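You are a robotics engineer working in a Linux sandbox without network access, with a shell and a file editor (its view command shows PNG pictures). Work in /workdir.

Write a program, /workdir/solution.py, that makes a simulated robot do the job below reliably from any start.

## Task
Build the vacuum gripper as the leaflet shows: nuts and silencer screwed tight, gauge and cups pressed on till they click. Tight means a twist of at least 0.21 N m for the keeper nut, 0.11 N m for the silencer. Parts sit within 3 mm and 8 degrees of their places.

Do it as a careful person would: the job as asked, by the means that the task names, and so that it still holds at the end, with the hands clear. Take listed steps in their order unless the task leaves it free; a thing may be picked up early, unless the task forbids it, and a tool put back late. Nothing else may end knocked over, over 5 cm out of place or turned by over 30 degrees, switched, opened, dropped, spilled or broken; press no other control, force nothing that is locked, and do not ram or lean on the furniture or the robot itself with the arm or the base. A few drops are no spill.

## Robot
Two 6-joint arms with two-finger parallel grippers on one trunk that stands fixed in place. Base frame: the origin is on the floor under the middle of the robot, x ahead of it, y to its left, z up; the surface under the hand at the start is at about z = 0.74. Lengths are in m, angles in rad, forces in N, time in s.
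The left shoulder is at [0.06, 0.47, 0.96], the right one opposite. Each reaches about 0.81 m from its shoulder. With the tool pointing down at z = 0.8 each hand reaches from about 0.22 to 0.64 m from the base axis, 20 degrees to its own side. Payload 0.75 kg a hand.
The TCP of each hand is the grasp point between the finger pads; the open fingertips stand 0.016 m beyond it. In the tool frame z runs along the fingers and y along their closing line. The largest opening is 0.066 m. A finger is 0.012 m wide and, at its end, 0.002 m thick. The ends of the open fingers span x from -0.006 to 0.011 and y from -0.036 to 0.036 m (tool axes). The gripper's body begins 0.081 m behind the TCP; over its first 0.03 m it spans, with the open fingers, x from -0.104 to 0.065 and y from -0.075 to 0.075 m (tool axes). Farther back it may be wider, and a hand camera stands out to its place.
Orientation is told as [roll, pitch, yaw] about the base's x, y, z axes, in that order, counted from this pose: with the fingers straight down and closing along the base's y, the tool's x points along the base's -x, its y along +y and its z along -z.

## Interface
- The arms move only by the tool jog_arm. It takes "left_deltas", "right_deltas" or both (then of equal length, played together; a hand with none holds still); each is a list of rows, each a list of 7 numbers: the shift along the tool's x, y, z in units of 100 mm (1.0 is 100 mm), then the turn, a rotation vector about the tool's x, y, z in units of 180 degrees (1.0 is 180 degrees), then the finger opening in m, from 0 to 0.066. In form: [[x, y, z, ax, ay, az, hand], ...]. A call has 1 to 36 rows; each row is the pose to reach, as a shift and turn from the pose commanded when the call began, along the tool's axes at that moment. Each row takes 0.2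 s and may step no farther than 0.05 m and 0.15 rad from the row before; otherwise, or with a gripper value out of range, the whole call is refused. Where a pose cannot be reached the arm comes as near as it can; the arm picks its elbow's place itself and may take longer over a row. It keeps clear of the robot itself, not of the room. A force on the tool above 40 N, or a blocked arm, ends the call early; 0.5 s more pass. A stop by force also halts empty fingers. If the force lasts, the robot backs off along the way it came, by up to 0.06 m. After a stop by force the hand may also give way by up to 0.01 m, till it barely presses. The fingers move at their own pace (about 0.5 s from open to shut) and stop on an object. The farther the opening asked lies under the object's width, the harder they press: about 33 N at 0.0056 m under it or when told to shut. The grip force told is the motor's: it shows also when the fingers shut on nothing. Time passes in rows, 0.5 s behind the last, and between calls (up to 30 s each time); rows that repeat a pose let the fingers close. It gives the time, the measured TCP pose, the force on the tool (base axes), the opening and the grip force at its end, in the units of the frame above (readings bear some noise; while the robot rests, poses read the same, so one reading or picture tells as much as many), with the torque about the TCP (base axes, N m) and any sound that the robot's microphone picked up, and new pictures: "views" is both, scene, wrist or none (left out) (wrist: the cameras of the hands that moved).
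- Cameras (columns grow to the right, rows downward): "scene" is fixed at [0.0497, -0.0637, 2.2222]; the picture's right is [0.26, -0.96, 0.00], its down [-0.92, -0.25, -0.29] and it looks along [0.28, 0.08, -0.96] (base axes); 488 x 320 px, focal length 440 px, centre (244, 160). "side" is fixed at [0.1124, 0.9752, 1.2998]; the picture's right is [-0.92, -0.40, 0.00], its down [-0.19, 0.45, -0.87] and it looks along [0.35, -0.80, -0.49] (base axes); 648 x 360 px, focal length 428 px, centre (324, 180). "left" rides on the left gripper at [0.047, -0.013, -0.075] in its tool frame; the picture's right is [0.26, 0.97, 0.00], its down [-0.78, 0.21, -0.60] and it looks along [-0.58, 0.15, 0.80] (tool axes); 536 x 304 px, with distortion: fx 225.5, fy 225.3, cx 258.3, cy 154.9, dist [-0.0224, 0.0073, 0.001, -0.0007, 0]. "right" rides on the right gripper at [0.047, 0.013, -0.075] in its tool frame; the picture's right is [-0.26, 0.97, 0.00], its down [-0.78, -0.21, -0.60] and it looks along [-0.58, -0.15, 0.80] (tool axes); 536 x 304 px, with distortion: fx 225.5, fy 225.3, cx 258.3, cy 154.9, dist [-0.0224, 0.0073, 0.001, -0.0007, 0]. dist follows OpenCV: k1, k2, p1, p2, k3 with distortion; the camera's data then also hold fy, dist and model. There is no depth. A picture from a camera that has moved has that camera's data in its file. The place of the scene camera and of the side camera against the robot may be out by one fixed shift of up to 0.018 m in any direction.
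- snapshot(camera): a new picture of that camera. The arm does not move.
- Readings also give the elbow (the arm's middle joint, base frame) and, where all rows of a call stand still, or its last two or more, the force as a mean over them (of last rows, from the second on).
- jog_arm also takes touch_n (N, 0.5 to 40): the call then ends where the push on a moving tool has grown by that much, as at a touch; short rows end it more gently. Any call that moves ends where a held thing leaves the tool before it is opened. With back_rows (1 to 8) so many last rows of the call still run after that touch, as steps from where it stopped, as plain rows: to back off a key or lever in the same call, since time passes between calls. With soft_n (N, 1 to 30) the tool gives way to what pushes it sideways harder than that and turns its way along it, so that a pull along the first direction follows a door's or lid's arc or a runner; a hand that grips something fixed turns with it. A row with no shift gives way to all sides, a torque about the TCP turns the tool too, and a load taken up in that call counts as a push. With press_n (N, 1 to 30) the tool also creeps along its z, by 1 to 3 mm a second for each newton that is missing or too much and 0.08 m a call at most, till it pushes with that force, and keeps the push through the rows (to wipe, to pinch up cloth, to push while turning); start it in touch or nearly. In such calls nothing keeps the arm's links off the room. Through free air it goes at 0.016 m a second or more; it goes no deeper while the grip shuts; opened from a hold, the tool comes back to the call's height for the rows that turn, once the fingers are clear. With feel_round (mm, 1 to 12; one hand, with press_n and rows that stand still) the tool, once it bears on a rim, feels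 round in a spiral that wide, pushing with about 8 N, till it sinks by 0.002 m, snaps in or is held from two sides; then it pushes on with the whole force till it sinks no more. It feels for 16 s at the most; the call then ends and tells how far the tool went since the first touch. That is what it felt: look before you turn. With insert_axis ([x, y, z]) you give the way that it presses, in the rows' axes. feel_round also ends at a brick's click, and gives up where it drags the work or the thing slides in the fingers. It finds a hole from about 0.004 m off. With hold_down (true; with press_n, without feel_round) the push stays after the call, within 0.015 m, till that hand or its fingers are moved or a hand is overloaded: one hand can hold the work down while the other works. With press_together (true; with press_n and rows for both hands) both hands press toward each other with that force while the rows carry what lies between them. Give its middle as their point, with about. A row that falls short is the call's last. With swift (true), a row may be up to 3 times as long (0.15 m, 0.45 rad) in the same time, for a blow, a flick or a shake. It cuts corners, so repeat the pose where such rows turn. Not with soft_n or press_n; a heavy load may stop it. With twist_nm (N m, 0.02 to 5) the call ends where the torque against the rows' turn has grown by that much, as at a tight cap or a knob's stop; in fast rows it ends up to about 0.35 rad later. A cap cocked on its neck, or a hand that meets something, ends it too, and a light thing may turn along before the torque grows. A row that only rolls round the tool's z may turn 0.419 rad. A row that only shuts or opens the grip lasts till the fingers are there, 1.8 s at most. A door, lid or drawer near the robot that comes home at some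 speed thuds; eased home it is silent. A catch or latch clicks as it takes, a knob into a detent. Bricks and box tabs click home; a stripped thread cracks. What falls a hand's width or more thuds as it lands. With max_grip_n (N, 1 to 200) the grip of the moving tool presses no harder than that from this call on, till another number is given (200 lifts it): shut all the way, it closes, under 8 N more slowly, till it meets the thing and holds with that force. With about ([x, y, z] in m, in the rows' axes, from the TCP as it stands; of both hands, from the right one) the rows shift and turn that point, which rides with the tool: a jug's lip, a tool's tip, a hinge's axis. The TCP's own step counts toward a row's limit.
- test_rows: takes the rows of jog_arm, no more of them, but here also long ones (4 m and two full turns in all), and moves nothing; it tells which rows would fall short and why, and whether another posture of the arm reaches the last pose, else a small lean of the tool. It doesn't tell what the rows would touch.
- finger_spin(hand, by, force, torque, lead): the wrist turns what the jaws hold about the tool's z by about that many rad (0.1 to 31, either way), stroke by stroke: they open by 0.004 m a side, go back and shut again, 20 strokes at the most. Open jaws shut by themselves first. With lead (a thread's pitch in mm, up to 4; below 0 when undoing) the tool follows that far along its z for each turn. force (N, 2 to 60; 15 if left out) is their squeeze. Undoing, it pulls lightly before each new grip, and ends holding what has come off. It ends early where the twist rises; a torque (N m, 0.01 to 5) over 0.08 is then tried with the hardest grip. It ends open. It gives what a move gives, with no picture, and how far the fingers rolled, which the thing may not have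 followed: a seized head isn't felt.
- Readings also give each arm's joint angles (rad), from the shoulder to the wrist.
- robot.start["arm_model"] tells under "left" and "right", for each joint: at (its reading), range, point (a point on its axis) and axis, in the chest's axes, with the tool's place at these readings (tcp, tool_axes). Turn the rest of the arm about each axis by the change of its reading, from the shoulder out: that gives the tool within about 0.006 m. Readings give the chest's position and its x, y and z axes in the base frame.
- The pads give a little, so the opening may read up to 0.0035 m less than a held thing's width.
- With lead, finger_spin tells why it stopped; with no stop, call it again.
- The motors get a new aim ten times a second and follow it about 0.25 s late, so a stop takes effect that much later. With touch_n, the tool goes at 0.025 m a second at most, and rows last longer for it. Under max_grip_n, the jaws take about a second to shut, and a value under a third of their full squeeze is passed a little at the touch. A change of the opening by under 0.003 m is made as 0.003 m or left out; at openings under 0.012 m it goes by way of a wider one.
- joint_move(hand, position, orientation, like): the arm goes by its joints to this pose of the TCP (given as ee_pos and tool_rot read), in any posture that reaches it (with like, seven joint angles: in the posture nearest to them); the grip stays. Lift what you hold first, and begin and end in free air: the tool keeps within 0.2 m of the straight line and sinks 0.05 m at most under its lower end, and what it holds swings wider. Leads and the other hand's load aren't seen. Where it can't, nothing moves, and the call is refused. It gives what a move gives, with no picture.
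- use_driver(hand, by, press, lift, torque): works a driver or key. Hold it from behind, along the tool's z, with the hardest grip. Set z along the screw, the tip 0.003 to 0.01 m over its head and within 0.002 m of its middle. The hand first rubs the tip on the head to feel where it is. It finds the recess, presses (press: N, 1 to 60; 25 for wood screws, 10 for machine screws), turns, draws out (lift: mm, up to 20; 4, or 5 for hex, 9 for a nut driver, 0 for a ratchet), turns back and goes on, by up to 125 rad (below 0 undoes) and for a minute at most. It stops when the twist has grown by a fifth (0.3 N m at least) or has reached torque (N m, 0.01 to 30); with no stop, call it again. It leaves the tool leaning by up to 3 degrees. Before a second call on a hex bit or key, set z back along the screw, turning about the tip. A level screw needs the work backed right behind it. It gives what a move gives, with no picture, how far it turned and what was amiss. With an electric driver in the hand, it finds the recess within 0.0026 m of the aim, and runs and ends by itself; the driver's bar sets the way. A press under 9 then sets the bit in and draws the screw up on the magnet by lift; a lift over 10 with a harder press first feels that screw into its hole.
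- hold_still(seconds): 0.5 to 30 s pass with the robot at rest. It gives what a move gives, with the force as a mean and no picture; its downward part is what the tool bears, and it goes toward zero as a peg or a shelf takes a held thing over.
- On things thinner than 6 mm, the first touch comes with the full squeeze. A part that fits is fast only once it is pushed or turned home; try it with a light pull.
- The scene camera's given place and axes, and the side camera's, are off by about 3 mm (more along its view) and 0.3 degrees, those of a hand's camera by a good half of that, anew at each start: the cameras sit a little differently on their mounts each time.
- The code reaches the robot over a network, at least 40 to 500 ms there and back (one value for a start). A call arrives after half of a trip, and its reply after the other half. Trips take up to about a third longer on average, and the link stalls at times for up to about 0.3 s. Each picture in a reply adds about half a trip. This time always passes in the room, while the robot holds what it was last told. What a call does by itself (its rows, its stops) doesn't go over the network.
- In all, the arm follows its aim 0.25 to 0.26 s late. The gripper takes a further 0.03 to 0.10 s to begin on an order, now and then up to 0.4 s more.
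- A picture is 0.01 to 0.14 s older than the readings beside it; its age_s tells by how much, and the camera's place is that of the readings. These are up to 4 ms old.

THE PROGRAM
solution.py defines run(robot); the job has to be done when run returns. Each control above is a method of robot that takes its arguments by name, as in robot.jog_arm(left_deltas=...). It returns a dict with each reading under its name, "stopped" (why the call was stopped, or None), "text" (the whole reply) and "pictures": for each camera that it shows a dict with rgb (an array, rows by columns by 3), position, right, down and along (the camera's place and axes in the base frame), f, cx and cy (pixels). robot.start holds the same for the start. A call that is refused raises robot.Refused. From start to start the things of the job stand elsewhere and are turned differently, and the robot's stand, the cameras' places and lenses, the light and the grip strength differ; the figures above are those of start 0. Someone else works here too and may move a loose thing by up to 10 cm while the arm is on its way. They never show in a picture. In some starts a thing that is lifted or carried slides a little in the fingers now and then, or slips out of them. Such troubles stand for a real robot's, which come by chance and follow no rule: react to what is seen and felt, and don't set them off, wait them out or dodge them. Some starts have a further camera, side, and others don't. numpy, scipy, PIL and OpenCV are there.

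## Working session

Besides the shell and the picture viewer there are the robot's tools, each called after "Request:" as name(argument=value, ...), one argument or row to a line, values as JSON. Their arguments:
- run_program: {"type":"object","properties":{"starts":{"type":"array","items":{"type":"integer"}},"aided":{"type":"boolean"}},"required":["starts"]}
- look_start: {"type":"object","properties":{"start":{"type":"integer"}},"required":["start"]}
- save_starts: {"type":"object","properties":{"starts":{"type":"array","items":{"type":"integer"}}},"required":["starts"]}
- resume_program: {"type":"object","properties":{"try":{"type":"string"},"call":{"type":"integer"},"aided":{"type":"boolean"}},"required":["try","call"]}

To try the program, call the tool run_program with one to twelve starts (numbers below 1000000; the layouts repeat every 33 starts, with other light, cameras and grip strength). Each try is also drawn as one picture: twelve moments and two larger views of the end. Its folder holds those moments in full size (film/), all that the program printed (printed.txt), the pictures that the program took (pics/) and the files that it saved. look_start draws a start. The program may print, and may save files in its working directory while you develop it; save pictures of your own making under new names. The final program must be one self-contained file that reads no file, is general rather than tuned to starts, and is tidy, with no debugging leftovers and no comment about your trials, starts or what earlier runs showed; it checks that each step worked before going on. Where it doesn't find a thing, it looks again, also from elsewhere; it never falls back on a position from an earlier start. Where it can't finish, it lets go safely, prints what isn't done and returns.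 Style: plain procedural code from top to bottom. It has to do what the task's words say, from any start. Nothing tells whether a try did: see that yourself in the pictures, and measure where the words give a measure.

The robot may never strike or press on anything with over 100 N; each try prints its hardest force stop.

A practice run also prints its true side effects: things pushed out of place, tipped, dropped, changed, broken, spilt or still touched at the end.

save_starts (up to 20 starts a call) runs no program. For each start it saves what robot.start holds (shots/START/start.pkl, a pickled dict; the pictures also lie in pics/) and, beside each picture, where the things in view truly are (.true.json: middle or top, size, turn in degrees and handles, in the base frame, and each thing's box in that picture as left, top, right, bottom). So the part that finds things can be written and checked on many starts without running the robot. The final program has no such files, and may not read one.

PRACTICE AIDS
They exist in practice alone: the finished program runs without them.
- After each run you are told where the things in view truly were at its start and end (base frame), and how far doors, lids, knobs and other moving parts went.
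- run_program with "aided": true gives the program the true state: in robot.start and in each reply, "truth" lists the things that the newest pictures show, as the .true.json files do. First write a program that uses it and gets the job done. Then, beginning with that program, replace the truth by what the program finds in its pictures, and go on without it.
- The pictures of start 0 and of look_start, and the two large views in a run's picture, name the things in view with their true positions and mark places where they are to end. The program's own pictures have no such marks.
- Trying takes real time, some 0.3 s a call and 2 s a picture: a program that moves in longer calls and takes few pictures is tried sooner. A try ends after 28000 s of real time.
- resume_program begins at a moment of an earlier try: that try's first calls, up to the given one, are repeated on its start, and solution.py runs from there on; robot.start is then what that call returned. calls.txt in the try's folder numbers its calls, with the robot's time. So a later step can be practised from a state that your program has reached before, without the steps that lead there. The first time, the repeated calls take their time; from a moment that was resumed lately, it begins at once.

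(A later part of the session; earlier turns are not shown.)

```bash
cd /workdir && cat src/c_edges.py src/ca_colour.py
```

```text
# ------------------------------------------------- fitting outlines to pictures

def make_view(name, picture):
    """A camera's picture freed of distortion, with its pinhole matrix."""
    K = np.array([[picture["f"], 0, picture["cx"]], [0, picture.get("fy", picture["f"]), picture["cy"]], [0, 0, 1]])
    rgb = np.ascontiguousarray(picture["rgb"])
    if picture.get("dist") is not None:
        u, v = cv2.initUndistortRectifyMap(K, np.array(picture["dist"], float), None, K, rgb.shape[1::-1], cv2.CV_32F)
        rgb = cv2.remap(rgb, u, v, cv2.INTER_CUBIC, borderMode=cv2.BORDER_REPLICATE)
    free = np.zeros(rgb.shape[:2], np.uint8)
    free[4:-4, 4:-4] = 1
    return {"name": name, "rgb": rgb.astype(np.float32), "K": K, "free": free, "T": camera_pose(picture)}


def pixels(view, points):
    """Where points given in the camera's frame lie in its picture."""
    K = view["K"]
    return points[..., :2] / np.maximum(points[..., 2:], 0.004) * [K[0, 0], K[1, 1]] + K[:2, 2]


def sample(image, uv):
    uv = np.asarray(uv, np.float32)
    flat = uv.reshape(-1, uv.shape[-2], 2)
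    values = cv2.remap(image, flat, None, cv2.INTER_LINEAR, borderMode=cv2.BORDER_REPLICATE)
    return values.reshape(uv.shape[:-1] + image.shape[2:])


def in_sight(view, points):
    h, w = view["free"].shape
    u, v = np.moveaxis(np.rint(pixels(view, points)), -1, 0)
    return (view["free"][v.clip(0, h - 1).astype(int), u.clip(0, w - 1).astype(int)] > 0) & (points[..., 2] > 0.03)


def mask_hull(view, points, margin):
    hull = cv2.convexHull(np.rint(pixels(view, points)).astype(np.int32))
    cv2.fillConvexPoly(view["free"], hull, 0)
    cv2.polylines(view["free"], [hull], True, 0, 2 * margin)


def behind(points, bodies):
    """Which of the points the bodies, (shape, pose) in the camera's frame, hide."""
    hidden = np.zeros(len(points), bool)
    for shape, T in bodies:
        if len(shape["slices"]) == 0:
            continue
        eye = inverse(T)[:3, 3]
        local = apply(inverse(T), points)
        z, half_x, half_y = shape["slices"].T
        rise = (eye[2] - local[:, 2])[:, None]
        s = (z - local[:, 2:]) / np.where(abs(rise) < 1e-6, 1e-6, rise)
        x = abs(local[:, :1] + s * (eye[0] - local[:, :1]))
        y = abs(local[:, 1:2] + s * (eye[1] - local[:, 1:2]))
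        inside = (x < half_x - 0.0004) & (y < half_y - 0.0004) if shape["square"] else np.hypot(x, y) < half_x - 0.0004
        hidden |= (inside & (s > 0) & (s < 1) & (abs(z - local[:, 2:]) > 0.0004)).any(1)
    return hidden


def shape_edges(shape, eye, step):
    """Rows of (point, direction, way out, contrast) along a shape's edges as seen from eye, in its own frame."""
    parts = [np.zeros((0, 10))]
    lines = list(shape["lines"])
    for z, r, contrast, below, above, marked in shape["rings"]:
        a = np.linspace(0, 2 * math.pi, max(12, int(2 * math.pi * r / step)), endpoint=False)
        c, s, o = np.cos(a), np.sin(a), np.zeros(len(a))
        seen = [n[0] * (eye[0] * c + eye[1] * s - r) + n[1] * (eye[2] - z) > 0 for n in (below, above)]
        shown = seen[0] | seen[1] if marked else seen[0] != seen[1]
        parts.append(np.column_stack([r * c, r * s, z + o, -s, c, o, c, s, o, contrast + o])[shown])
    for z0, r0, z1, r1, contrast in shape["walls"]:
        reach = (r0 + (r1 - r0) / (z1 - z0) * (eye[2] - z0)) / (math.hypot(eye[0], eye[1]) + 1e-9)
        for side in (-1, 1) if abs(reach) < 0.9 else ():
            out = about_z(math.atan2(eye[1], eye[0]) + side * math.acos(reach))[:, 0]
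            lines.append((r0 * out + z0 * UP, r1 * out + z1 * UP, out, contrast))
    for a, b, out, contrast in lines:
        a, b = np.asarray(a, float), np.asarray(b, float)
        n = min(40, max(1, int(np.linalg.norm(b - a) / step)))
        points = a + np.outer((np.arange(n) + 0.5) / n, b - a)
        parts.append(np.column_stack([points, np.tile([*unit(b - a), *out, contrast], (n, 1))]))
    return np.vstack(parts)


def visible_edges(view, model, T, others=()):
    """The model's edge points in sight, with the edges' normals in the picture and their contrasts."""
    bodies = [(shape, T @ local) for shape, local in model]
    rows = []
    for shape, B in bodies:
        edges = shape_edges(shape, inverse(B)[:3, 3], 2.5 * max(B[2, 3], 0.07) / view["K"][0, 0])
        R = B[:3, :3]
        rows.append(np.column_stack([apply(B, edges[:, :3]), edges[:, 3:6] @ R.T, edges[:, 6:9] @ R.T, edges[:, 9]]))
    rows = np.vstack(rows)
    rows = rows[in_sight(view, rows[:, :3])]
    rows = rows[~behind(rows[:, :3], bodies + list(others))]
    points = rows[:, :3]
    uv = pixels(view, points)
    normals = unit((pixels(view, points + 1e-4 * rows[:, 3:6]) - uv)[:, ::-1] * [1, -1])
    normals *= np.where(((pixels(view, points + 1e-4 * rows[:, 6:9]) - uv) * normals).sum(1) < 0, -1, 1)[:, None]
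    return points, normals, rows[:, 9]


def edge_strength(slope, level, contrast):
    """From 0 to 1: how clearly a colour slope is an edge (contrast 1: brighter outside, -1: darker, 0: either)."""
    size = np.where(contrast == 0, np.sqrt((slope ** 2).mean(-1)), np.maximum(0, contrast * slope.mean(-1)))
    size = (size / (1.0 + 0.018 * level)) ** 2
    return size / (1 + size)


def edge_maps(view):
    """Edge strengths for 12 directions of the normal, first for either contrast and then for brighter outside."""
    if "maps" not in view:
        smooth = cv2.GaussianBlur(view["rgb"], (0, 0), 0.9)
        dx, dy = cv2.Sobel(smooth, -1, 1, 0, scale=0.125), cv2.Sobel(smooth, -1, 0, 1, scale=0.125)
        floor = (1.5 + 0.027 * smooth.mean(2)) ** 2 + (dx * dx + dy * dy).mean(2)
        xx, xy, yy = (dx * dx).mean(2) / floor, (dx * dy).mean(2) / floor, (dy * dy).mean(2) / floor
        either, signed = [], []
        for k in range(12):
            c, s = math.cos(k * math.pi / 6), math.sin(k * math.pi / 6)
            either.append((c * c * xx + 2 * c * s * xy + s * s * yy) ** 2 * view["free"] if k < 6 else either[k - 6])
            signed.append(either[k] * (c * dx.mean(2) + s * dy.mean(2) > 0))
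        view["maps"] = {0: np.array(either + signed, np.float32)}
    return view["maps"]


def blurred_maps(view, blur):
    maps = edge_maps(view)
    if blur not in maps:
        kernel = np.ones((blur + 1 | 1, blur + 1 | 1), np.uint8)
        maps[blur] = np.array([cv2.GaussianBlur(cv2.dilate(m, kernel), (0, 0), blur / 2) for m in maps[0]])
    return maps[blur]


def pixel_jacobian(view, points, centre, spread):
    """How each point moves in the picture with each column of spread, a shift and a turn about centre."""
    motion = spread[None, :3] + np.cross(spread[3:].T[None], (points - centre)[:, None]).transpose(0, 2, 1)
    scale = np.array([view["K"][0, 0], view["K"][1, 1]])[None, :, None] / points[:, 2, None, None]
    return scale * (motion[:, :2] - (points[:, :2] / points[:, 2:])[:, :, None] * motion[:, 2:])


def rough_fits(view, model, T, spread, others, count):
    """Up to count likely offsets of the model from T, in units of spread's columns, by drawing ever closer lots."""
    points, normals, contrast = visible_edges(view, model, T, others)
    if len(points) < 8:
        return []
    rng = np.random.default_rng(1)
    pick = rng.permutation(len(points))[:160]
    points, normals, contrast = points[pick], normals[pick], contrast[pick]
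    way = np.rint(np.arctan2(normals[:, 1], normals[:, 0]) * 6 / math.pi + 6 * (contrast < 0)).astype(int) % 12
    layer = way + 12 * (contrast != 0)
    J = pixel_jacobian(view, points, T[:3, 3], spread)
    across = np.einsum("ni,nik->nk", normals, J)
    stiffness = across.T @ across / len(points)
    h, w = view["free"].shape
    lots = rng.normal(size=(2500, spread.shape[1])) * 1.3
    for blur in (4, 2, 0):
        twists = lots @ spread.T
        turned = np.einsum("mij,nj->mni", Rotation.from_rotvec(twists[:, 3:]).as_matrix(), points - T[:3, 3])
        uv = np.rint(pixels(view, turned + T[:3, 3] + twists[:, None, :3]))
        seen = blurred_maps(view, blur)[layer, uv[..., 1].clip(0, h - 1).astype(int), uv[..., 0].clip(0, w - 1).astype(int)]
        order = np.argsort(0.004 * (lots ** 2).sum(1) - seen.mean(1))
        best = []
        for lot in lots[order[:400]]:
            if len(best) < (12 if blur else count) and all((lot - b) @ stiffness @ (lot - b) > 3 + blur for b in best):
                best.append(lot)
        root = np.linalg.cholesky(np.linalg.inv(stiffness * len(lot) / (0.8 * blur + 0.1) ** 2 + 2 * np.eye(len(lot))))
        lots = np.repeat(best, 150, 0) + rng.normal(size=(150 * len(best), len(lot))) @ root.T
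    return best


def nearest_edges(view, uv, normals, contrast, reach):
    """For each point the distance along its normal to the likeliest edge, and that edge's strength."""
    steps = np.arange(-reach - 2, reach + 2.01, 0.5)
    line = uv[:, None] + steps[None, :, None] * normals[:, None]
    along = (normals[:, ::-1] * [1, -1])[:, None]
    profile = sum(sample(view["rgb"], line + k * along) for k in (-1.0, 0.0, 1.0)) / 3
    slope = (2 * (profile[:, 3:-1] - profile[:, 1:-3]) + profile[:, 4:] - profile[:, :-4]) / 4
    steps = steps[2:-2]
    size = np.where(contrast[:, None] == 0, np.sqrt((slope ** 2).mean(2)), contrast[:, None] * slope.mean(2))
    strength = edge_strength(slope, profile[:, 2:-2].mean(2), contrast[:, None])
    peak = np.zeros(size.shape, bool)
    peak[:, 1:-1] = (size[:, 1:-1] >= size[:, :-2]) & (size[:, 1:-1] > size[:, 2:])
    k = np.argmax(peak * strength * np.exp(-0.5 * (steps / (0.7 * reach)) ** 2), 1).clip(1, len(steps) - 2)
    i = np.arange(len(uv))
    a, b, c = size[i, k - 1], size[i, k], size[i, k + 1]
    return steps[k] + 0.25 * ((a - c) / np.minimum(a - 2 * b + c, -1e-6)).clip(-1, 1), strength[i, k] * peak[i, k]


def fine_fit(view, model, T, spread, others, lot):
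    """The model's pose that best joins the picture's edges with the expectation T, with measures of the fit."""
    for reach, slack in ((4, 2.0), (3, 1.2), (2, 0.7), (2, 0.5), (2, 0.5)):
        B = nudged(T, spread @ lot, T[:3, 3])
        points, normals, contrast = visible_edges(view, model, B, others)
        if len(points) < 8:
            return None
        offset, strength = nearest_edges(view, pixels(view, points), normals, contrast, reach)
        full = np.einsum("ni,nik->nk", normals, pixel_jacobian(view, points, B[:3, 3], np.eye(6)))
        J, step = full @ spread, np.zeros(len(lot))
        for _ in range(3):
            miss = offset - J @ step
            weight = strength ** 2 / (1 + (miss / (1.5 * slack)) ** 2) ** 2 / (2 * slack) ** 2
            H = (J.T * weight) @ J + np.eye(len(lot))
            step = np.linalg.solve(H, J.T @ (weight * offset) - lot)
        lot = lot + step
    met = strength * np.exp(-0.5 * (miss / 0.7) ** 2)
    return {"T": nudged(T, spread @ lot, T[:3, 3]), "match": met.mean(), "count": met.sum(), "surprise": lot @ lot,
            "information": (full.T * weight) @ full, "covariance": spread @ np.linalg.solve(H, spread.T)}


def fit(view, model, T, spread, others=(), tries=3):
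    """The best fit of the model near its expected pose T in the camera's frame, or None."""
    lots = [np.zeros(spread.shape[1])] + (rough_fits(view, model, T, spread, others, tries) if tries else [])
    fits = [f for f in (fine_fit(view, model, T, spread, others, lot) for lot in lots) if f]
    return max(fits, key=lambda f: f["count"] * f["match"] ** 0.5 - 0.3 * f["surprise"], default=None)
# ---------------------------------------------------- telling things by colour

def shades(view):
    """For each material, how likely each pixel shows it; grey takes in white, and any is all but the table."""
    if "shades" not in view:
        colours = view["rgb"][view["free"] > 0][::5]
        blue = colours[(colours[:, 2] > 1.3 * colours[:, 0] + 3) & (colours[:, 2] > colours[:, 1]) & (colours[:, 1] > colours[:, 0])]
        tables = world.setdefault("table colours", {})
        if len(blue) > 0.15 * len(colours) or view["name"] not in tables:
            tables[view["name"]] = np.median(blue if len(blue) else colours, 0)
        logs = np.log((cv2.GaussianBlur(view["rgb"], (0, 0), 0.5).clip(0) + 8) / (tables[view["name"]] + 8))
        features = logs[..., [0, 2, 1]] - logs[..., 1:2] * np.float32([1, 1, 0])
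        maps = np.array([sum(np.exp(-0.5 * (((features - tint[:3]) / tint[3:]) ** 2).sum(2)) / tint[3:].prod() for tint in np.float32(tints))
                         for tints in MATERIALS.values()])
        maps /= maps.sum(0) + 1
        maps[SHADE["grey"]] += maps[SHADE["white"]]
        view["shades"] = np.concatenate([maps, 1 - maps[:1]]) * view["free"]
    return view["shades"]


def cover(view, points, materials=SHADE):
    """Takes these materials out of account where the picture shows a known body with these corners."""
    points = apply(inverse(view["T"]), points)
    if points[:, 2].max() > 0.02:
        mask, hull = np.zeros(view["free"].shape, np.uint8), cv2.convexHull(np.rint(pixels(view, points)).astype(np.int32))
        cv2.fillConvexPoly(mask, hull, 1)
        cv2.polylines(mask, [hull], True, 1, 3)
        for material in materials:
            shades(view)[SHADE[material]][mask > 0] = 0


def shade_at(view, material, uv):
    h, w = view["free"].shape
    return shades(view)[material, np.rint(uv[..., 1]).clip(0, h - 1).astype(int), np.rint(uv[..., 0]).clip(0, w - 1).astype(int)]


def colour_fit(view, kind, T, reach=0.0):
    """The best place within reach of T for a thing by the colours on it and around it, as (score, pose)."""
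    B, paint = inverse(view["T"]) @ T, kind["paint"]
    points = apply(B, paint[:, :3])
    weight = np.maximum(0, -(paint[:, 3:6] @ B[:3, :3].T * unit(points)).sum(1))
    points, materials, weight = points[weight > 0], paint[weight > 0, 6].astype(int), weight[weight > 0]
    hull = cv2.convexHull(pixels(view, apply(B, kind["corners"])).astype(np.float32))[:, 0]
    sides = np.roll(hull, -1, 0) - hull
    around = hull + sides / 2 + 1.7 * unit(sides[:, ::-1] * [1, -1])
    around = np.vstack([around - sides / 3, around, around + sides / 3])
    lengths = np.tile(np.linalg.norm(sides, axis=1), 3)
    steps = np.linspace(-reach, reach, 9 if reach else 1)
    shifts = np.array([(x, y, 0) for x in steps for y in steps])
    centre = points.mean(0) if len(points) else B[:3, 3]
    moves = (pixels(view, centre + shifts @ view["T"][:3, :3]) - pixels(view, centre))[:, None]
    inside = shade_at(view, materials, pixels(view, points) + moves) @ weight / (weight.sum() + 1e-9)
    outside = shade_at(view, int(paint[-1, 6]), around + moves) @ lengths / (lengths.sum() + 1e-9)
    score = inside - 0.6 * outside
    best = np.argmax(score - 2 * np.linalg.norm(shifts, axis=1))
    return score[best], shifted(T, shifts[best])


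def floor_under(points):
    """The height of the table or the plate under each point."""
    if "plate" not in world:
        return np.full(points.shape[:-1], TABLE)
    local = abs(apply(inverse(world["plate"]), points))
    return np.where((local[..., 0] < 0.062) & (local[..., 1] < 0.145), world["plate"][2, 3], TABLE)


def inset(points):
    """How far each point lies inside the table's outline."""
    corners = world["table"]
    inward = unit((np.roll(corners, -1, 0) - corners)[:, ::-1] * [-1, 1])
    return (points[..., :2] @ inward.T - (corners * inward).sum(1)).min(-1)


def level_grid(centre, radius):
    steps = np.arange(-radius, radius, 0.003)
    x, y = np.meshgrid(centre[0] + steps, centre[1] + steps)
    return np.stack([x, y, np.full(x.shape, TABLE)], -1)


def from_above(view, material, points):
    return shade_at(view, material, pixels(view, apply(inverse(view["T"]), points)))


def seek(view, kind, centre, radius, count):
    """Likely poses of a thing around centre, best first, as (score, pose): at up to count places, the best few for each."""
    grid = level_grid(centre, radius)
    grid[..., 2] = floor_under(grid)
    size, height = np.linalg.norm(kind["corners"][:, :2], axis=1).max(), kind["corners"][:, 2].max()
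    materials = set(kind["paint"][:, 6].astype(int))
    seen = np.max([from_above(view, material, grid + 0.7 * height * UP) for material in materials], 0) * (inset(grid) > 0.008)
    blur = (0.6 if kind["round"] else 0.4) * size / 0.003
    blob = cv2.GaussianBlur(seen, (0, 0), blur) - 0.7 * cv2.GaussianBlur(seen, (0, 0), 2.5 * blur)
    peaks = (blob == cv2.dilate(blob, np.ones((5, 5)))) & (blob > 0.04)
    poses = []
    for point in grid[peaks][np.argsort(-blob[peaks])[:count]]:
        fits = sorted((colour_fit(view, kind, shifted(rest, point), 0.006 + 0.2 * size) for rest in kind["rests"]), key=lambda f: -f[0])
        standing = [f for f in fits[3:] if abs(f[1][2, 2]) > 0.99 and kind["round"]]
        poses += [colour_fit(view, kind, T, 0.002 + 0.03 * size) for _, T in fits[:3] + standing]
    return sorted(poses, key=lambda f: -f[0] - 0.2 * upright(f[1]))
```

```bash
cd /workdir && cat src/d_motion.py src/e_calibrate.py
```

```text
# ------------------------------------------------------------------- moving

def note_reply(reply):
    for arm in world["arms"]:
        arm["q"] = np.array(reply[arm["name"] + "_joint angles"])[JOINTS]
        arm["opening"] = reply[arm["name"] + "_opening"]
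    world["reply"] = reply
    world["heard"] += str(reply.get("heard", ""))
    return reply


def take_picture(camera):
    reply = world["robot"].snapshot(camera=camera)
    world["heard"] += str(reply.get("heard", ""))
    return make_view(camera, reply["pictures"][camera])


def send(arm, commands, **options):
    """Commands the joints through these angles, one row each or more where a step is too long."""
    poses, last = [], arm["command"]
    for command in commands:
        shift, angle = apart(forward(arm, last), forward(arm, command))
        n = int(max(shift / 0.046, angle / 0.148)) + 1
        poses += [last + (command - last) * (k + 1) / n for k in range(n)]
        last = command
    for first in range(0, len(poses), 36):
        origin = inverse(forward(arm, arm["command"]))
        steps = [origin @ forward(arm, q) for q in poses[first:first + 36]]
        rows = [[*map(float, 10 * D[:3, 3]), *map(float, turn_vector(D[:3, :3]) / math.pi), arm["grip"]] for D in steps]
        reply = note_reply(world["robot"].jog_arm(**{arm["name"] + "_deltas": rows}, **options))
        arm["command"] = poses[first:first + 36][-1]
        if reply["stopped"]:
            say("STOP", reply["stopped"])  # dev
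            anchor(arm)
        if arm["held"] and (arm["opening"] < arm["hold"] - 0.004 or "left the tool" in (reply["stopped"] or "")):
            raise Trouble("the %s slipped" % arm["held"]["kind"]["name"])
        if reply["stopped"]:
            break
    return reply


def anchor(arm):
    """Sets the command held for the arm by its readings; the hand must be free."""
    arm["command"] = arm["q"] - lag(arm["q"], arm["way"])


def send_freely(arm, commands):
    """Sends commands on which the hand is to meet nothing."""
    reply = send(arm, commands)
    anchor(arm)
    if reply["stopped"]:
        raise Trouble("the %s arm met something" % arm["name"])
    return reply


def follow(arm, path, free=True, wait=0, push=0.0, **options):
    """After wait rows, takes the true joint angles along the path, leading each joint by its friction and bearing down by push (N)."""
    commands, mark = [arm["command"]] * wait, arm["q"]
    for q in np.array(path) - arm["offsets"]:
        moving = abs(q - mark) > 0.0012
        arm["way"] = np.where(moving, np.sign(q - mark), arm["way"])
        mark = np.where(moving, q, mark)
        commands.append(mark - lag(q, arm["way"]) - push * jacobian(arm, q)[2] / STIFFNESS)
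    return send_freely(arm, commands) if free else send(arm, commands, **options)


def paced(arm, corners, speed):
    """Rows along a line of joint angles at speed (m/s), easing in and out."""
    fine = np.vstack([np.linspace(a, b, 12)[1:] for a, b in zip(corners, corners[1:])])
    fine = np.vstack([corners[0], fine])
    poses = [forward(arm, q) for q in fine]
    steps = [max(d / (0.2 * speed), a / min(0.12, 0.8 * speed)) for d, a in map(apart, poses, poses[1:])]
    along = np.concatenate([[0], np.cumsum(steps) + 1e-9 * np.arange(1, len(fine))])
    n = math.ceil(along[-1] + 1)
    pace = np.minimum(np.minimum(np.arange(n) + 1, n - np.arange(n) - 0.4) / 2, 1)
    marks = np.cumsum(pace) / pace.sum() * along[-1]
    return np.column_stack([np.interp(marks, along, column) for column in fine.T])


def move(arm, corners, speed=0.18):
    return follow(arm, paced(arm, [arm["q"] + arm["offsets"], *corners], speed))


def slide(arm, shift, tip, speed=0.03, rest=0, free=True):
    """Shifts the point tip of the tool with no commanded turn, allowing for the play that friction gives each joint."""
    q, command, way = arm["q"] + arm["offsets"], arm["command"], arm["way"]
    origin, aim, play = apply(forward(arm, q), tip), forward(arm, command), 0.9 * friction(q)
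    n = int(np.linalg.norm(shift) / (0.2 * speed)) + 1
    sent, commands = np.zeros(3), []
    for k in range(n):
        goal, best = origin + np.asarray(shift) * (k + 1) / n, None
        for _ in range(25):
            trial = solve(arm, shifted(aim, sent))
            if trial is None:
                break
            change = trial - command + sag(trial) - sag(command)
            taken = np.clip(way + change / play, -1, 1)
            moved = q + change - (taken - way) * play
            miss = goal - apply(forward(arm, moved), tip)
            if best is None or np.linalg.norm(miss) < best[0]:
                best = np.linalg.norm(miss), sent, trial, taken, moved
            if best[0] < 0.00005:
                break
            sent = sent + 0.7 * miss
        if best:
            _, sent, command, way, q = best
        commands.append(command)
    arm["way"] = way
    return (send_freely if free else send)(arm, commands + commands[-1:] * rest)


def bear(arm, poses, force):
    """Commands the tool through these poses with a downward push of force (N) on top."""
    commands, last = [], arm["q"] + arm["offsets"]
    for T in poses:
        q = solve(arm, T)
        if q is not None:
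            arm["way"], last = np.where(abs(q - last) > 1e-9, np.clip((q - last) / 0.001, -1, 1), arm["way"]), q
            commands.append(q - arm["offsets"] - lag(q, arm["way"]) - force * jacobian(arm, q, apply(T, GRIP))[2] / STIFFNESS)
    return send(arm, commands or [arm["command"]])


def set_grip(arm, opening, rows=1):
    arm["grip"] = float(np.clip(opening, 0, OPEN))
    return send(arm, [arm["command"]] * rows)
# ------------------------------- the hands' cameras, and the arms' true places

ARM_DOUBT = np.array([0.02, 0.01, 0.015, 0.055, 0.022, 0.02] + [0.0017] * 3 + [0.0035] * 3)
DOUBT = np.concatenate([[0.012, 0.012, 0.001, 0.005], ARM_DOUBT, ARM_DOUBT])


def spread_about(centre, pivot, shift, angle):
    """Six ways in which a body at centre may be off: by shifts, and by turns about pivot."""
    spread = np.diag([shift] * 3 + [angle] * 3).astype(float)
    spread[:3, 3:] = np.cross(np.eye(3) * angle, centre - pivot).T
    return spread


def spread_in(R, shifts, turns):
    """Ways in which a body may be off along and about the axes R."""
    spread = np.zeros((6, 6))
    spread[:3, :3], spread[3:, 3:] = R * shifts, R * turns
    return spread[:, np.concatenate([shifts, turns]) > 0]


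def square_root(covariance):
    values, vectors = np.linalg.eigh(covariance)
    return vectors * np.sqrt(np.maximum(values, 1e-14))


def look(arm):
    """A picture of the hand's camera with the fingers masked, and the camera's true pose."""
    view = take_picture(arm["name"])
    for side in (-1, 1):
        for points in (BLADE, KNUCKLE):
            mask_hull(view, apply(inverse(arm["mount"]), (points + [0, arm["opening"] / 2, 0]) * [1, side, 1]), 3)
    view.update(T=hand_pose(arm) @ arm["mount"], q=arm["q"].copy(), arm=arm)
    return view


def expectation(arm, q, body):
    """A body's pose in the hand's camera, and how it moves with the arm's twelve errors."""
    tool, axes, points = chain(arm, q + arm["offsets"])
    camera = tool @ arm["mount"]
    back, centre = camera[:3, :3].T, body[:3, 3]
    shifts = np.vstack([np.cross(axes, centre - points), tool[:3, :3].T, np.cross(tool[:3, :3].T, centre - camera[:3, 3])])
    turns = np.vstack([axes, np.zeros((3, 3)), tool[:3, :3].T])
    J = np.zeros((6, len(DOUBT)))
    J[:, arm["slot"]] = -np.vstack([back @ shifts.T, back @ turns.T])
    return inverse(camera) @ body, J, back


def plate_expectation(arm, q):
    T, J, back = expectation(arm, q, world["plate"])
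    J[:3, :3], J[3:, 3] = back, back[:, 2]
    return T, J, spread_about(T[:3, 3], np.zeros(3), 0.0004, 0.0016)


def calibrate():
    """Solves for the plate's place, the joints' offsets and the cameras' mounts from all sightings of the plate."""
    for _ in range(3):
        H, g = np.diag(DOUBT ** -2.0), -world["errors"] / DOUBT ** 2
        for arm, q, found in world["sightings"]:
            T, J, noise = plate_expectation(arm, q)
            miss = np.concatenate([found["T"][:3, 3] - T[:3, 3], turn_vector(found["T"][:3, :3] @ T[:3, :3].T)])
            W = found["information"] @ np.linalg.inv(np.eye(6) + noise @ noise.T @ found["information"])
            if found.setdefault("rounds", 0) > 1:
                W = W / (1 + miss @ W @ miss / 20)
            found["rounds"] += 1
            H, g = H + J.T @ W @ J, g + J.T @ W @ miss
        world["errors"] = errors = world["errors"] + np.linalg.solve(H, g)
        world["plate"] = shifted(world["plate guess"] @ pose(np.zeros(3), about_z(errors[3])), errors[:3])
        for arm in world["arms"]:
            own = errors[arm["slot"]]
            arm["offsets"], arm["mount"] = own[:6], nudged(arm["given mount"], own[6:], arm["given mount"][:3, 3])
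    world["doubt"] = np.linalg.inv(H)


def sight_plate(view, others=(), tries=2):
    """Fits the plate with what is built on it to a hand's picture, and learns from it; None where it is not seen."""
    arm = view["arm"]
    T, J, noise = plate_expectation(arm, view["q"])
    spread = square_root(2 * J @ world["doubt"] @ J.T + 2 * noise @ noise.T)
    found = fit(view, world["built"], T, spread, others, tries)
    seen = found and found["match"] > 0.5 and found["count"] > 20 and found["surprise"] < 25
    if not seen and arm.get("learnt"):
        say("  plate", fs(found))  # dev
        more = spread_in(view["T"][:3, :3].T, [0.004, 0.004, 0.002], [0.01, 0.01, 0.025])
        found = fit(view, world["built"], T, square_root(spread @ spread.T + more @ more.T), others, 4)
        seen = found and found["match"] > 0.55 and found["count"] > 40
    if not seen:
        return None
    world["sightings"].append((arm, view["q"], found))
    calibrate()
    view["T"] = world["plate"] @ inverse(found["T"])
    return found
```

```bash
cd /workdir && cat src/f_plan.py
```

```text
# ------------------------------------------------------ keeping the hand clear

GRIP = np.array([0.0025, 0.0, 0.007])
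TRAVEL = 0.92
PARK = np.array([-1.2, -0.45, 2.0, 0.0, 1.59, 0.0])
LEANS = np.radians(np.arange(0, 46, 5))


def box_skin(x0, x1, y0, y1, z0, z1):
    """Points about 11 mm apart on a box's sides and front, given in mm."""
    axes = [np.linspace(a, b, int(abs(b - a) / 11) + 2) for a, b in ((x0, x1), (y0, y1), (z0, z1))]
    x, y, z = (grid.ravel() for grid in np.meshgrid(*axes))
    return np.column_stack([x, y, z])[(x == x0) | (x == x1) | (y == y0) | (y == y1) | (z == z1)] / 1000


def finger_skin():
    rings = []
    for z in range(16, -76, -9):
        low, high = np.interp(-z, [-16, 40, 75], [-3, -18, -25]), np.interp(-z, [-16, 40, 60], [8, 24, 34])
        rings.append(box_skin(low, high, 0, np.interp(-z, [-16, 40, 60], [3, 20, 32]), z, z + 1e-3))
    skin = np.vstack(rings)
    return np.unique(skin.round(4), axis=0)


FINGER = finger_skin()
BODY = np.vstack([box_skin(-30, 30, -75, 75, -111, -81), box_skin(-104, -30, -26, 26, -125, -81),
                  box_skin(30, 59, -28, 28, -81, -69), box_skin(30, 65, -28, 28, -105, -81), box_skin(-35, 35, -40, 40, -170, -111)])


def hand_skin(opening):
    finger = FINGER + [0, opening / 2, 0]
    return np.vstack([finger, finger * [1, -1, 1], BODY])


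def block(T, half_x, half_y, radius, top):
    """An upright box with rounded corners: its middle, the way it is turned, its half sizes and its top."""
    return [T[0, 3], T[1, 3], *unit(T[:2, 0]), half_x, half_y, radius, top]


def part_blocks(part):
    T, kind, doubt = part["T"], part["kind"], 0.0 if part["built"] else 0.001 if part["seen"] else 0.003
    if upright(T):
        return [block(T, 0, half, radius + doubt, T[2, 3] + top) for half, radius, top in kind["steps"]]
    middle, (half, radius, _) = apply(T, UP * kind["height"] / 2), kind["steps"][0]
    return [block(pose(middle), 0, 0, math.hypot(half + radius, kind["height"] / 2) + doubt, middle[2] + radius)]


def fixed_blocks():
    """The table, the plate and the furniture."""
    plate = world["plate"]
    rows = [block(plate, 2, 2, 0, TABLE - 0.002), block(plate, 0.062, 0.145, 0, plate[2, 3]), block(plate, 0.081, 0.167, 0, TABLE + 0.032),
            block(plate @ at_mm(0, -118), 0, 0, 0.0125, plate[2, 3] + 0.0055), block(plate @ at_mm(0, 118), 0, 0, 0.008, plate[2, 3] + 0.013)]
    return rows + [block(plate @ at_mm(x, y), 0, 0, 0.005, plate[2, 3] + 0.021) for x, y in STUDS] + world["furniture"]


def blocks(skip=None):
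    """All that the hand has to keep clear of, but for the part skip."""
    return np.array(fixed_blocks() + [row for part in world["parts"] if part is not skip and part["T"] is not None for row in part_blocks(part)])


def gaps(points, rows):
    """Each point's distance from each block."""
    x, y, c, s, half_x, half_y, radius, top = rows.T
    dx, dy = points[:, :1] - x, points[:, 1:2] - y
    u, v = abs(c * dx + s * dy) - half_x, abs(c * dy - s * dx) - half_y
    side = np.hypot(np.maximum(u, 0), np.maximum(v, 0)) + np.minimum(np.maximum(u, v), 0) - radius
    over = points[:, 2:] - top
    return np.hypot(np.maximum(side, 0), np.maximum(over, 0)) + np.minimum(np.maximum(side, over), 0)


def clearance(T, skin, rows):
    """The least distance of the points skin, carried by T, from the blocks; fingertips may come close to what is under them."""
    points = apply(T, skin)
    rows = rows[gaps(T[None, :3, 3], rows)[0] < 0.24]
    low = points[:, 2] < rows[:, 7].max(initial=0) + 0.05
    if not low.any():
        return 0.05
    leave = 0.008 * np.outer(skin[low, 2] > -0.012, rows[:, 7] < T[2, 3] - 0.008)
    return min(0.05, (gaps(points[low], rows) + leave).min())


def strain(arm, T):
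    """How awkward the posture is that gives the tool's pose T; infinite where it is out of bounds."""
    q = solve(arm, T)
    if q is None or not (0.48 < q[2] < 2.8 and 0.2 < q[4] < 2.1 and abs(q[3]) < 1.4 and abs(q[5]) < 2.7 and q[1] - arm["offsets"][1] < 1.228):
        return math.inf
    edge = max(0.0, 0.62 - q[2], q[1] - 1.13, 0.32 - q[4])
    return 2 * max(0.0, 1.0 - q[2]) + 12 * edge + 0.4 * q[3] ** 2 + 0.05 * q[5] ** 2 + max(0.0, 0.6 - q[4])


def bearing(arm, point):
    return math.atan2(point[1] - arm["shoulder"][1], point[0] - arm["shoulder"][0])


def tip_drop(lean):
    """How far the fingertips reach below the point of grip, with a little to spare."""
    return 0.009 * math.cos(lean) + 0.0075 * abs(math.sin(lean)) + 0.001


def grip_at(point, lean):
    R = hand_axes(math.pi / 2, lean)
    return inverse(pose(point - R @ GRIP, R))


def grips_of(kind):
    """The ways in which the hand can hold an upright part, as (cost, the part's pose in the tool's frame)."""
    return [(lean ** 2 - 25 * along, grip_at([0, along, max(kind["hold"], tip_drop(lean))], lean))
            for along in ((0.0,) if kind["round"] else (0.0, -0.02, -0.038)) for lean in LEANS]


def top_grips(kind):
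    """Grips by the very top of a part, which will do to fetch it from where the hand cannot come lower."""
    return [(1.0 + lean ** 2, grip_at([0, 0, min(kind["height"], 0.04) + 0.004], lean))
            for lean in np.radians([*range(0, 35, 5), *np.arange(35, 56, 2.5)]) if kind["round"]]


def side_grips(kind):
    """The ways in which the hand can hold a part that lies, or that it is to lay down or turn over."""
    if not kind["round"]:
        return grips_of(kind)
    grips, hold = [], min(kind["hold"], kind["height"] - 0.005)
    for lean in np.radians([35, 40, 45, 50, 55, 70, 90, 110, 125, 130, 135, 140, 145]):
        over = max(0.0, tip_drop(lean - math.pi / 2) - kind["width"] / 2)
        along = kind["height"] / 2 if kind["even"] and abs(math.cos(lean)) < 0.5 else hold
        grips += [(0.0, grip_at([0, -side * over, along], side * lean)) for side in (1, -1)]
    return grips


def alike(arm, kind, T):
    """The frames that give the same part as T does, with their x level."""
    if not kind["round"]:
        return [T, T @ pose(np.zeros(3), about_z(math.pi))]
    if abs(T[2, 2]) > 0.95:
        stand = np.eye(3) if T[2, 2] > 0 else DOWN
        return [pose(T[:3, 3], about_z(bearing(arm, T[:3, 3]) + a) @ stand) for a in np.radians(np.arange(-270, 90, 10))]
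    x = unit(np.cross(UP, T[:3, 2]))
    frames = [pose(T[:3, 3], np.column_stack([s * x, np.cross(T[:3, 2], s * x), T[:3, 2]])) for s in (1, -1)]
    return frames + [frame @ pose(kind["height"] * UP, DOWN) for frame in frames if kind["even"]]


def stance_cost(arm, T, skin, rows, rise):
    """The cost of bringing the hand down by rise to T."""
    cost = max(strain(arm, T), strain(arm, shifted(T, rise * UP)))
    gap = clearance(T, skin, rows) + world["leeway"] if cost < math.inf else 0
    return cost + (0.008 / gap) ** 2 if gap > 0.002 else math.inf


def stances(arm, kind, T, grips, margin, rows, wanted=None, rise=0.05):
    """For each grip that can hold a part at T, by its number, the least cost and the part's frame that goes with it."""
    skin, frames, best = hand_skin(min(OPEN, kind["width"] + margin)), alike(arm, kind, T), {}
    if np.linalg.norm(T[:2, 3] - arm["shoulder"][:2]) > 0.8:
        return best
    for number in range(len(grips)) if wanted is None else wanted:
        tools = [frame @ inverse(grips[number][1]) for frame in frames]
        for least, k in sorted((strain(arm, tool), k) for k, tool in enumerate(tools) if tool[2, 2] < -0.5):
            if least + 0.1 < best.get(number, (math.inf,))[0]:
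                cost = stance_cost(arm, tools[k], skin, rows, rise)
                if cost < best.get(number, (math.inf,))[0]:
                    best[number] = cost, frames[k]
    return best


def best_carry(arm, grips, gets, puts):
    """The cheapest way to take a part by one of gets and set it down by one of puts."""
    carries = [{"cost": grips[n][0] + gets[n][0] + puts[n][0], "arm": arm, "grip": grips[n][1], "from": gets[n][1], "to": puts[n][1]}
               for n in gets if n in puts]
    return min(carries, key=lambda carry: carry["cost"], default={"cost": math.inf})


def cheapest(plans):
    return min((plan for plan in plans if plan["cost"] < math.inf), key=lambda plan: plan["cost"], default=None)


def free_spots(part, arms, count):
    """Places on the table, well apart, where the part can stand free and these arms reach it."""
    x, y = np.meshgrid(np.arange(0.22, 0.68, 0.02), np.arange(-0.5, 0.51, 0.02))
    points = np.column_stack([x.ravel(), y.ravel(), np.full(x.size, TABLE + 0.003)])
    half, radius, _ = part["kind"]["steps"].max(0)
    rows, spots = blocks(part)[1:], []
    far = np.max([np.linalg.norm(points[:, :2] - arm["shoulder"][:2], axis=1) for arm in arms], 0)
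    for yaw in np.radians([0, 25, -25, 50, -50, 90] if half else [0]):
        way = half * about_z(yaw)[:, 1]
        room = np.min([np.minimum(gaps(points + s * way, rows).min(1), inset(points + s * way) + 0.005)
                       for s in np.linspace(-1, 1, 7 if half else 1)], 0) - radius
        cost = 0.04 / np.maximum(room, 1e-4) + 25 * np.maximum(0, far - 0.57) + 2 * abs(far - 0.45)
        spots += [(cost[k], pose(points[k] - 0.003 * UP, about_z(yaw))) for k in np.flatnonzero((room > 0.012) & (far < 0.75))]
    chosen = []
    for _, T in sorted(spots, key=lambda spot: spot[0]):
        if len(chosen) < count and all(np.linalg.norm(T[:3, 3] - S[:3, 3]) > 0.045 or abs(T[1, 0] - S[1, 0]) > 0.1 for S in chosen):
            chosen.append(T)
    return chosen


def arc_of(arm, kind, seat, grip, rows):
    """The widest turn that the hand can give a part on its seat with this grip, and the part's frame where it begins."""
    skin, frames = hand_skin(kind["width"] + 0.016), alike(arm, kind, seat)[::-1]
    best, run = (0.0, None), 0
    for k, frame in enumerate(frames):
        tool = frame @ inverse(grip)
        q = solve(arm, tool)
        free = strain(arm, tool) < math.inf and q[2] > 0.66 and q[4] > 0.45 and solve(arm, shifted(tool, 0.05 * UP)) is not None
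        run = run + 1 if free and clearance(tool, skin, rows) > 0.005 else 0
        if run > 2 and (run - 1) * math.radians(10) > best[0]:
            best = (run - 1) * math.radians(10), frames[k + 1 - run]
    return min(best[0], 3.8), best[1]


def seat_stances(arm, kind, seat, grips, rows):
    """As stances, for a part that is brought to its seat; one with a thread needs room to turn."""
    if kind["joint"] != "thread":
        return stances(arm, kind, seat, grips, 0.008, rows, rise=kind["entry"] + 0.025)
    arcs = [arc_of(arm, kind, seat, grip, rows) for _, grip in grips]
    return {number: (1.0 / arc, frame) for number, (arc, frame) in enumerate(arcs) if arc}


def least_cost(grips, options):
    return min((cost + grips[n][0] for n, (cost, _) in options.items()), default=math.inf)


def plan_part(loose, seat):
    """Of these upright parts, the one that is best brought to seat, and its first carry: to the seat, or to a place on the way."""
    kind, arms = loose[0]["kind"], world["arms"]
    grips, plans = grips_of(kind) + top_grips(kind), []
    puts = [seat_stances(arm, kind, seat, grips_of(kind), blocks(loose[0] if len(loose) == 1 else None)) for arm in arms]
    gets = [[stances(arm, kind, part["T"], grips, 0.02, blocks(part)) for arm in arms] for part in loose]
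    for part, own in zip(loose, gets):
        plans += [dict(best_carry(arm, grips, get, put), part=part, final=True) for arm, get, put in zip(arms, own, puts)]
    if min(plan["cost"] for plan in plans) > 3.0:
        pairs = [(least_cost(grips, get) + least_cost(grips, put), k, i, j)
                 for k, own in enumerate(gets) for i, get in enumerate(own) for j, put in enumerate(puts)]
        for cost, k, i, j in sorted(pairs)[:2]:
            part, rows = loose[k], blocks(loose[k])
            for spot in free_spots(part, [arms[i], arms[j]], 8 if kind["round"] else 24) if cost < math.inf else ():
                second = best_carry(arms[j], grips, stances(arms[j], kind, spot, grips, 0.02, rows, puts[j]), puts[j])
                if second["cost"] < math.inf:
                    first = best_carry(arms[i], grips, gets[k][i], stances(arms[i], kind, spot, grips, 0.012, rows, gets[k][i]))
                    plans.append(dict(first, cost=first["cost"] + second["cost"] + 1.0, part=part, final=False))
    return cheapest(plans)


def reach_cost(kind, T, rows):
    """The cost of the easiest way to take an upright part."""
    grips = grips_of(kind) + top_grips(kind)
    return min(least_cost(grips, stances(arm, kind, T, grips, 0.02, rows)) for arm in world["arms"])


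def plan_aside(part, later):
    """A carry that takes an upright part to a free place, where it is within easy reach also past the blocks later."""
    kind, rows = part["kind"], blocks(part)
    grips, plans = grips_of(kind) + top_grips(kind), []
    for arm in world["arms"]:
        gets = stances(arm, kind, part["T"], grips, 0.02, rows)
        for spot in free_spots(part, [arm], 6) if gets else ():
            carry = best_carry(arm, grips, gets, stances(arm, kind, spot, grips, 0.012, rows, gets))
            if np.linalg.norm((spot - part["T"])[:2, 3]) > 0.05 and carry["cost"] < math.inf:
                plans.append(dict(carry, cost=carry["cost"] + reach_cost(kind, spot, np.vstack([rows, later])), part=part, final=False))
    return cheapest(plans)


def plan_nearer(part):
    """A short carry toward a shoulder, for an upright part at the edge of reach."""
    kind, rows = part["kind"], blocks(part)
    grips, plans = grips_of(kind) + top_grips(kind), []
    for arm in world["arms"]:
        gets = stances(arm, kind, part["T"], grips, 0.02, rows)
        steps = [d * about_z(bearing(arm, part["T"][:3, 3]) + a)[:, 0] for d in (0.03, 0.06, 0.1) for a in (-0.6, 0, 0.6)]
        for spot in [shifted(part["T"], -step) for step in steps] if gets else ():
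            if gaps(apply(spot, kind["corners"]), rows[1:]).min() > 0.01 and inset(spot[:3, 3]) > 0.03:
                carry = best_carry(arm, grips, gets, stances(arm, kind, spot, grips, 0.012, rows, gets))
                plans.append(dict(carry, cost=carry["cost"] + 2 * reach_cost(kind, spot, rows), part=part, final=False))
    return cheapest(plans)


def towed(T, shift):
    """The poses of a bar that is drawn by shift at the hole in its +y end, while the rest of it trails."""
    hook, along, poses = apply(T, HOLE), T[:3, 1], []
    for _ in range(12):
        hook, along = hook + shift / 12, unit(0.114 * along + shift / 12)
        poses.append(pose(hook - HOLE[1] * along, about_z(math.atan2(-along[0], along[1]))))
    return poses


def plan_towing(part):
    """A way to draw a bar that the hand cannot grip to where it can, with the shut fingers hooked in one of its holes."""
    kind, rows, skin, tows = part["kind"], blocks(part), hand_skin(0.0), []
    spine = np.linspace([0, -0.075, 0.005], [0, 0.075, 0.005], 7)
    grips = [(lean ** 2, grip_at([0, -0.004 * math.sin(lean), tip_drop(lean) + 0.002], lean)) for lean in LEANS[:8]]
    least = min(0.03, gaps(apply(part["T"], spine), rows[1:]).min() - 0.002)
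    for T in alike(None, kind, part["T"]):
        for arm in world["arms"]:
            hooks = stances(arm, {"round": True, "width": 0.0}, pose(apply(T, HOLE)), grips, 0.0, rows)
            for shift in [d * about_z(a)[:, 0] for d in (0.05, 0.09, 0.14) for a in np.radians(np.arange(0, 360, 22.5))] if hooks else ():
                way = towed(T, shift)
                points = np.vstack([apply(B, spine) for B in way])
                if gaps(points, rows[1:]).min() > least and inset(apply(way[-1], spine)).min() > 0:
                    tools = [(grips[n][0] + cost, frame @ inverse(grips[n][1])) for n, (cost, frame) in hooks.items()]
                    cost, tool = min(((cost + max(stance_cost(arm, shifted(tool, s * shift), skin, rows, 0.03) for s in (0.33, 0.67, 1)), tool)
                                      for cost, tool in tools), key=lambda option: option[0])
                    if cost < math.inf:
                        cost += 2 * reach_cost(kind, way[-1], rows) + 10 * np.linalg.norm(shift)
                        tows.append({"cost": cost, "arm": arm, "part": part, "grip": inverse(tool) @ T, "from": T, "to": way[-1], "tow": shift})
    return cheapest(tows)


def plan_clearing(part):
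    """A carry that takes away one of the loose things that stand close round a part."""
    others = [other for other in world["parts"] if other is not part and not other["built"] and other["T"] is not None and upright(other["T"])]
    near = sorted((gaps(middle_of(part)[None], np.array(part_blocks(other))).min(), k) for k, other in enumerate(others))
    return next(filter(None, (plan_aside(others[k], part_blocks(part)) for gap, k in near if gap < 0.1)), None)


def plan_ahead():
    """A carry that fetches a part from behind the plate, where what is to be built would bar the way to it."""
    later, fixed = [], fixed_blocks()
    for name, places in STEPS:
        kind = KINDS[name]
        later += [row for x, y in places for row in part_blocks({"kind": kind, "T": world["plate"] @ at_mm(x, y, kind["seat"]), "built": True})]
        for part in loose_parts(kind):
            if part["T"] is None or not upright(part["T"]) or np.linalg.norm(part.get("judged", UP) - part["T"][:3, 3]) < 0.008:
                continue
            if 0 < gaps(part["T"][None, :3, 3], np.array(fixed[1:2]))[0, 0] < 0.16:
                cost = reach_cost(kind, part["T"], np.array(fixed + later))
                carry = plan_aside(part, later) if cost > 3.5 and cost > reach_cost(kind, part["T"], np.array(fixed)) + 1 else None
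                if carry:
                    return carry
            part["judged"] = part["T"][:3, 3].copy()
    return None


def plan_righting(part):
    """A carry that stands a fallen part up, or else lays it down so that the next carry can."""
    kind, rows = part["kind"], blocks(part)
    grips, plans = side_grips(kind), []
    lying = [rest for rest in kind["rests"] if abs(rest[2, 2]) < 0.1]
    lying = [rest for rest in lying if rest[2, 2] < lying[0][2, 2] + 1e-6 and rest[2, 2] > lying[0][2, 2] - 1e-6]
    for arm in world["arms"]:
        gets = stances(arm, kind, part["T"], grips, 0.016, rows)
        for spot in free_spots(part, [arm], 4) if gets else ():
            puts = stances(arm, kind, spot, grips, 0.012, rows)
            plans.append(best_carry(arm, grips, gets, puts))
            for T in [shifted(rest, spot[:3, 3]) for rest in lying] if plans[-1]["cost"] > 5 else ():
                between = stances(arm, kind, T, grips, 0.016, rows)
                first, second = best_carry(arm, grips, gets, between), best_carry(arm, grips, between, puts)
                plans.append(dict(first, cost=first["cost"] + second["cost"] + 2.0))
    return cheapest([dict(plan, part=part, final=False) for plan in plans])


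def raised(arm, T, height, back=0.0):
    """Joint angles for T lifted to height, drawn toward the shoulder by back, or by more where reach asks for it."""
    inward = unit((arm["shoulder"] - T[:3, 3]) * [1, 1, 0])
    for draw in np.arange(back, back + 0.1, 0.005):
        q = solve(arm, shifted(T, draw * inward + UP * max(0.0, height - T[2, 3])))
        if q is not None and q[2] > 0.46:
            return q
    return solve(arm, T)


def travel(arm, goal):
    """Up from where the hand is, across clear of everything, and down to the joint angles goal."""
    if goal is None:
        raise Trouble("a place is out of reach")
    here, there, rows = hand_pose(arm), forward(arm, goal), blocks(arm["held"])
    skin = hand_skin(max(arm["grip"], arm["opening"]))[::2]
    if arm["held"]:
        skin = np.vstack([skin, apply(arm["in hand"], arm["held"]["kind"]["corners"][::2]), apply(arm["in hand"], arm["held"]["kind"]["paint"][::4, :3])])
    wanted = min([0.025] + [clearance(forward(arm, raised(arm, T, TRAVEL)), skin, rows) - 0.002 for T in (here, there)])
    routes = []
    for height, back in ((TRAVEL - 0.05, 0), (TRAVEL, 0), (TRAVEL, 0.05), (TRAVEL + 0.04, 0.05), (TRAVEL + 0.04, 0.12), (TRAVEL + 0.09, 0.2)):
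        level = min(height, TRAVEL)
        corners = [raised(arm, here, level), raised(arm, here, height, back), raised(arm, there, height, back), raised(arm, there, level)]
        way = np.vstack([np.linspace(a, b, int(abs(a - b).max() / 0.05) + 2) for a, b in zip(corners, corners[1:])])
        routes.append((min(clearance(forward(arm, q), skin, rows) for q in way) - 0.008 * (height < TRAVEL), level, corners))
        if routes[-1][0] > wanted:
            break
    _, level, corners = max(routes, key=lambda route: route[0])
    rising = [raised(arm, here, z) for z in np.arange(here[2, 3] + 0.025, level, 0.025)]
    sinking = [raised(arm, there, z) for z in np.arange(there[2, 3] + 0.025, level, 0.025)]
    return move(arm, rising + corners + sinking[::-1] + [goal])


def parked(arm):
    return abs(arm["q"] + arm["offsets"] - PARK).max() < 0.2


def make_way(arm=None):
    """Parks all arms but this one."""
    for other in world["arms"]:
        if other is not arm and not parked(other):
            travel(other, PARK)
```

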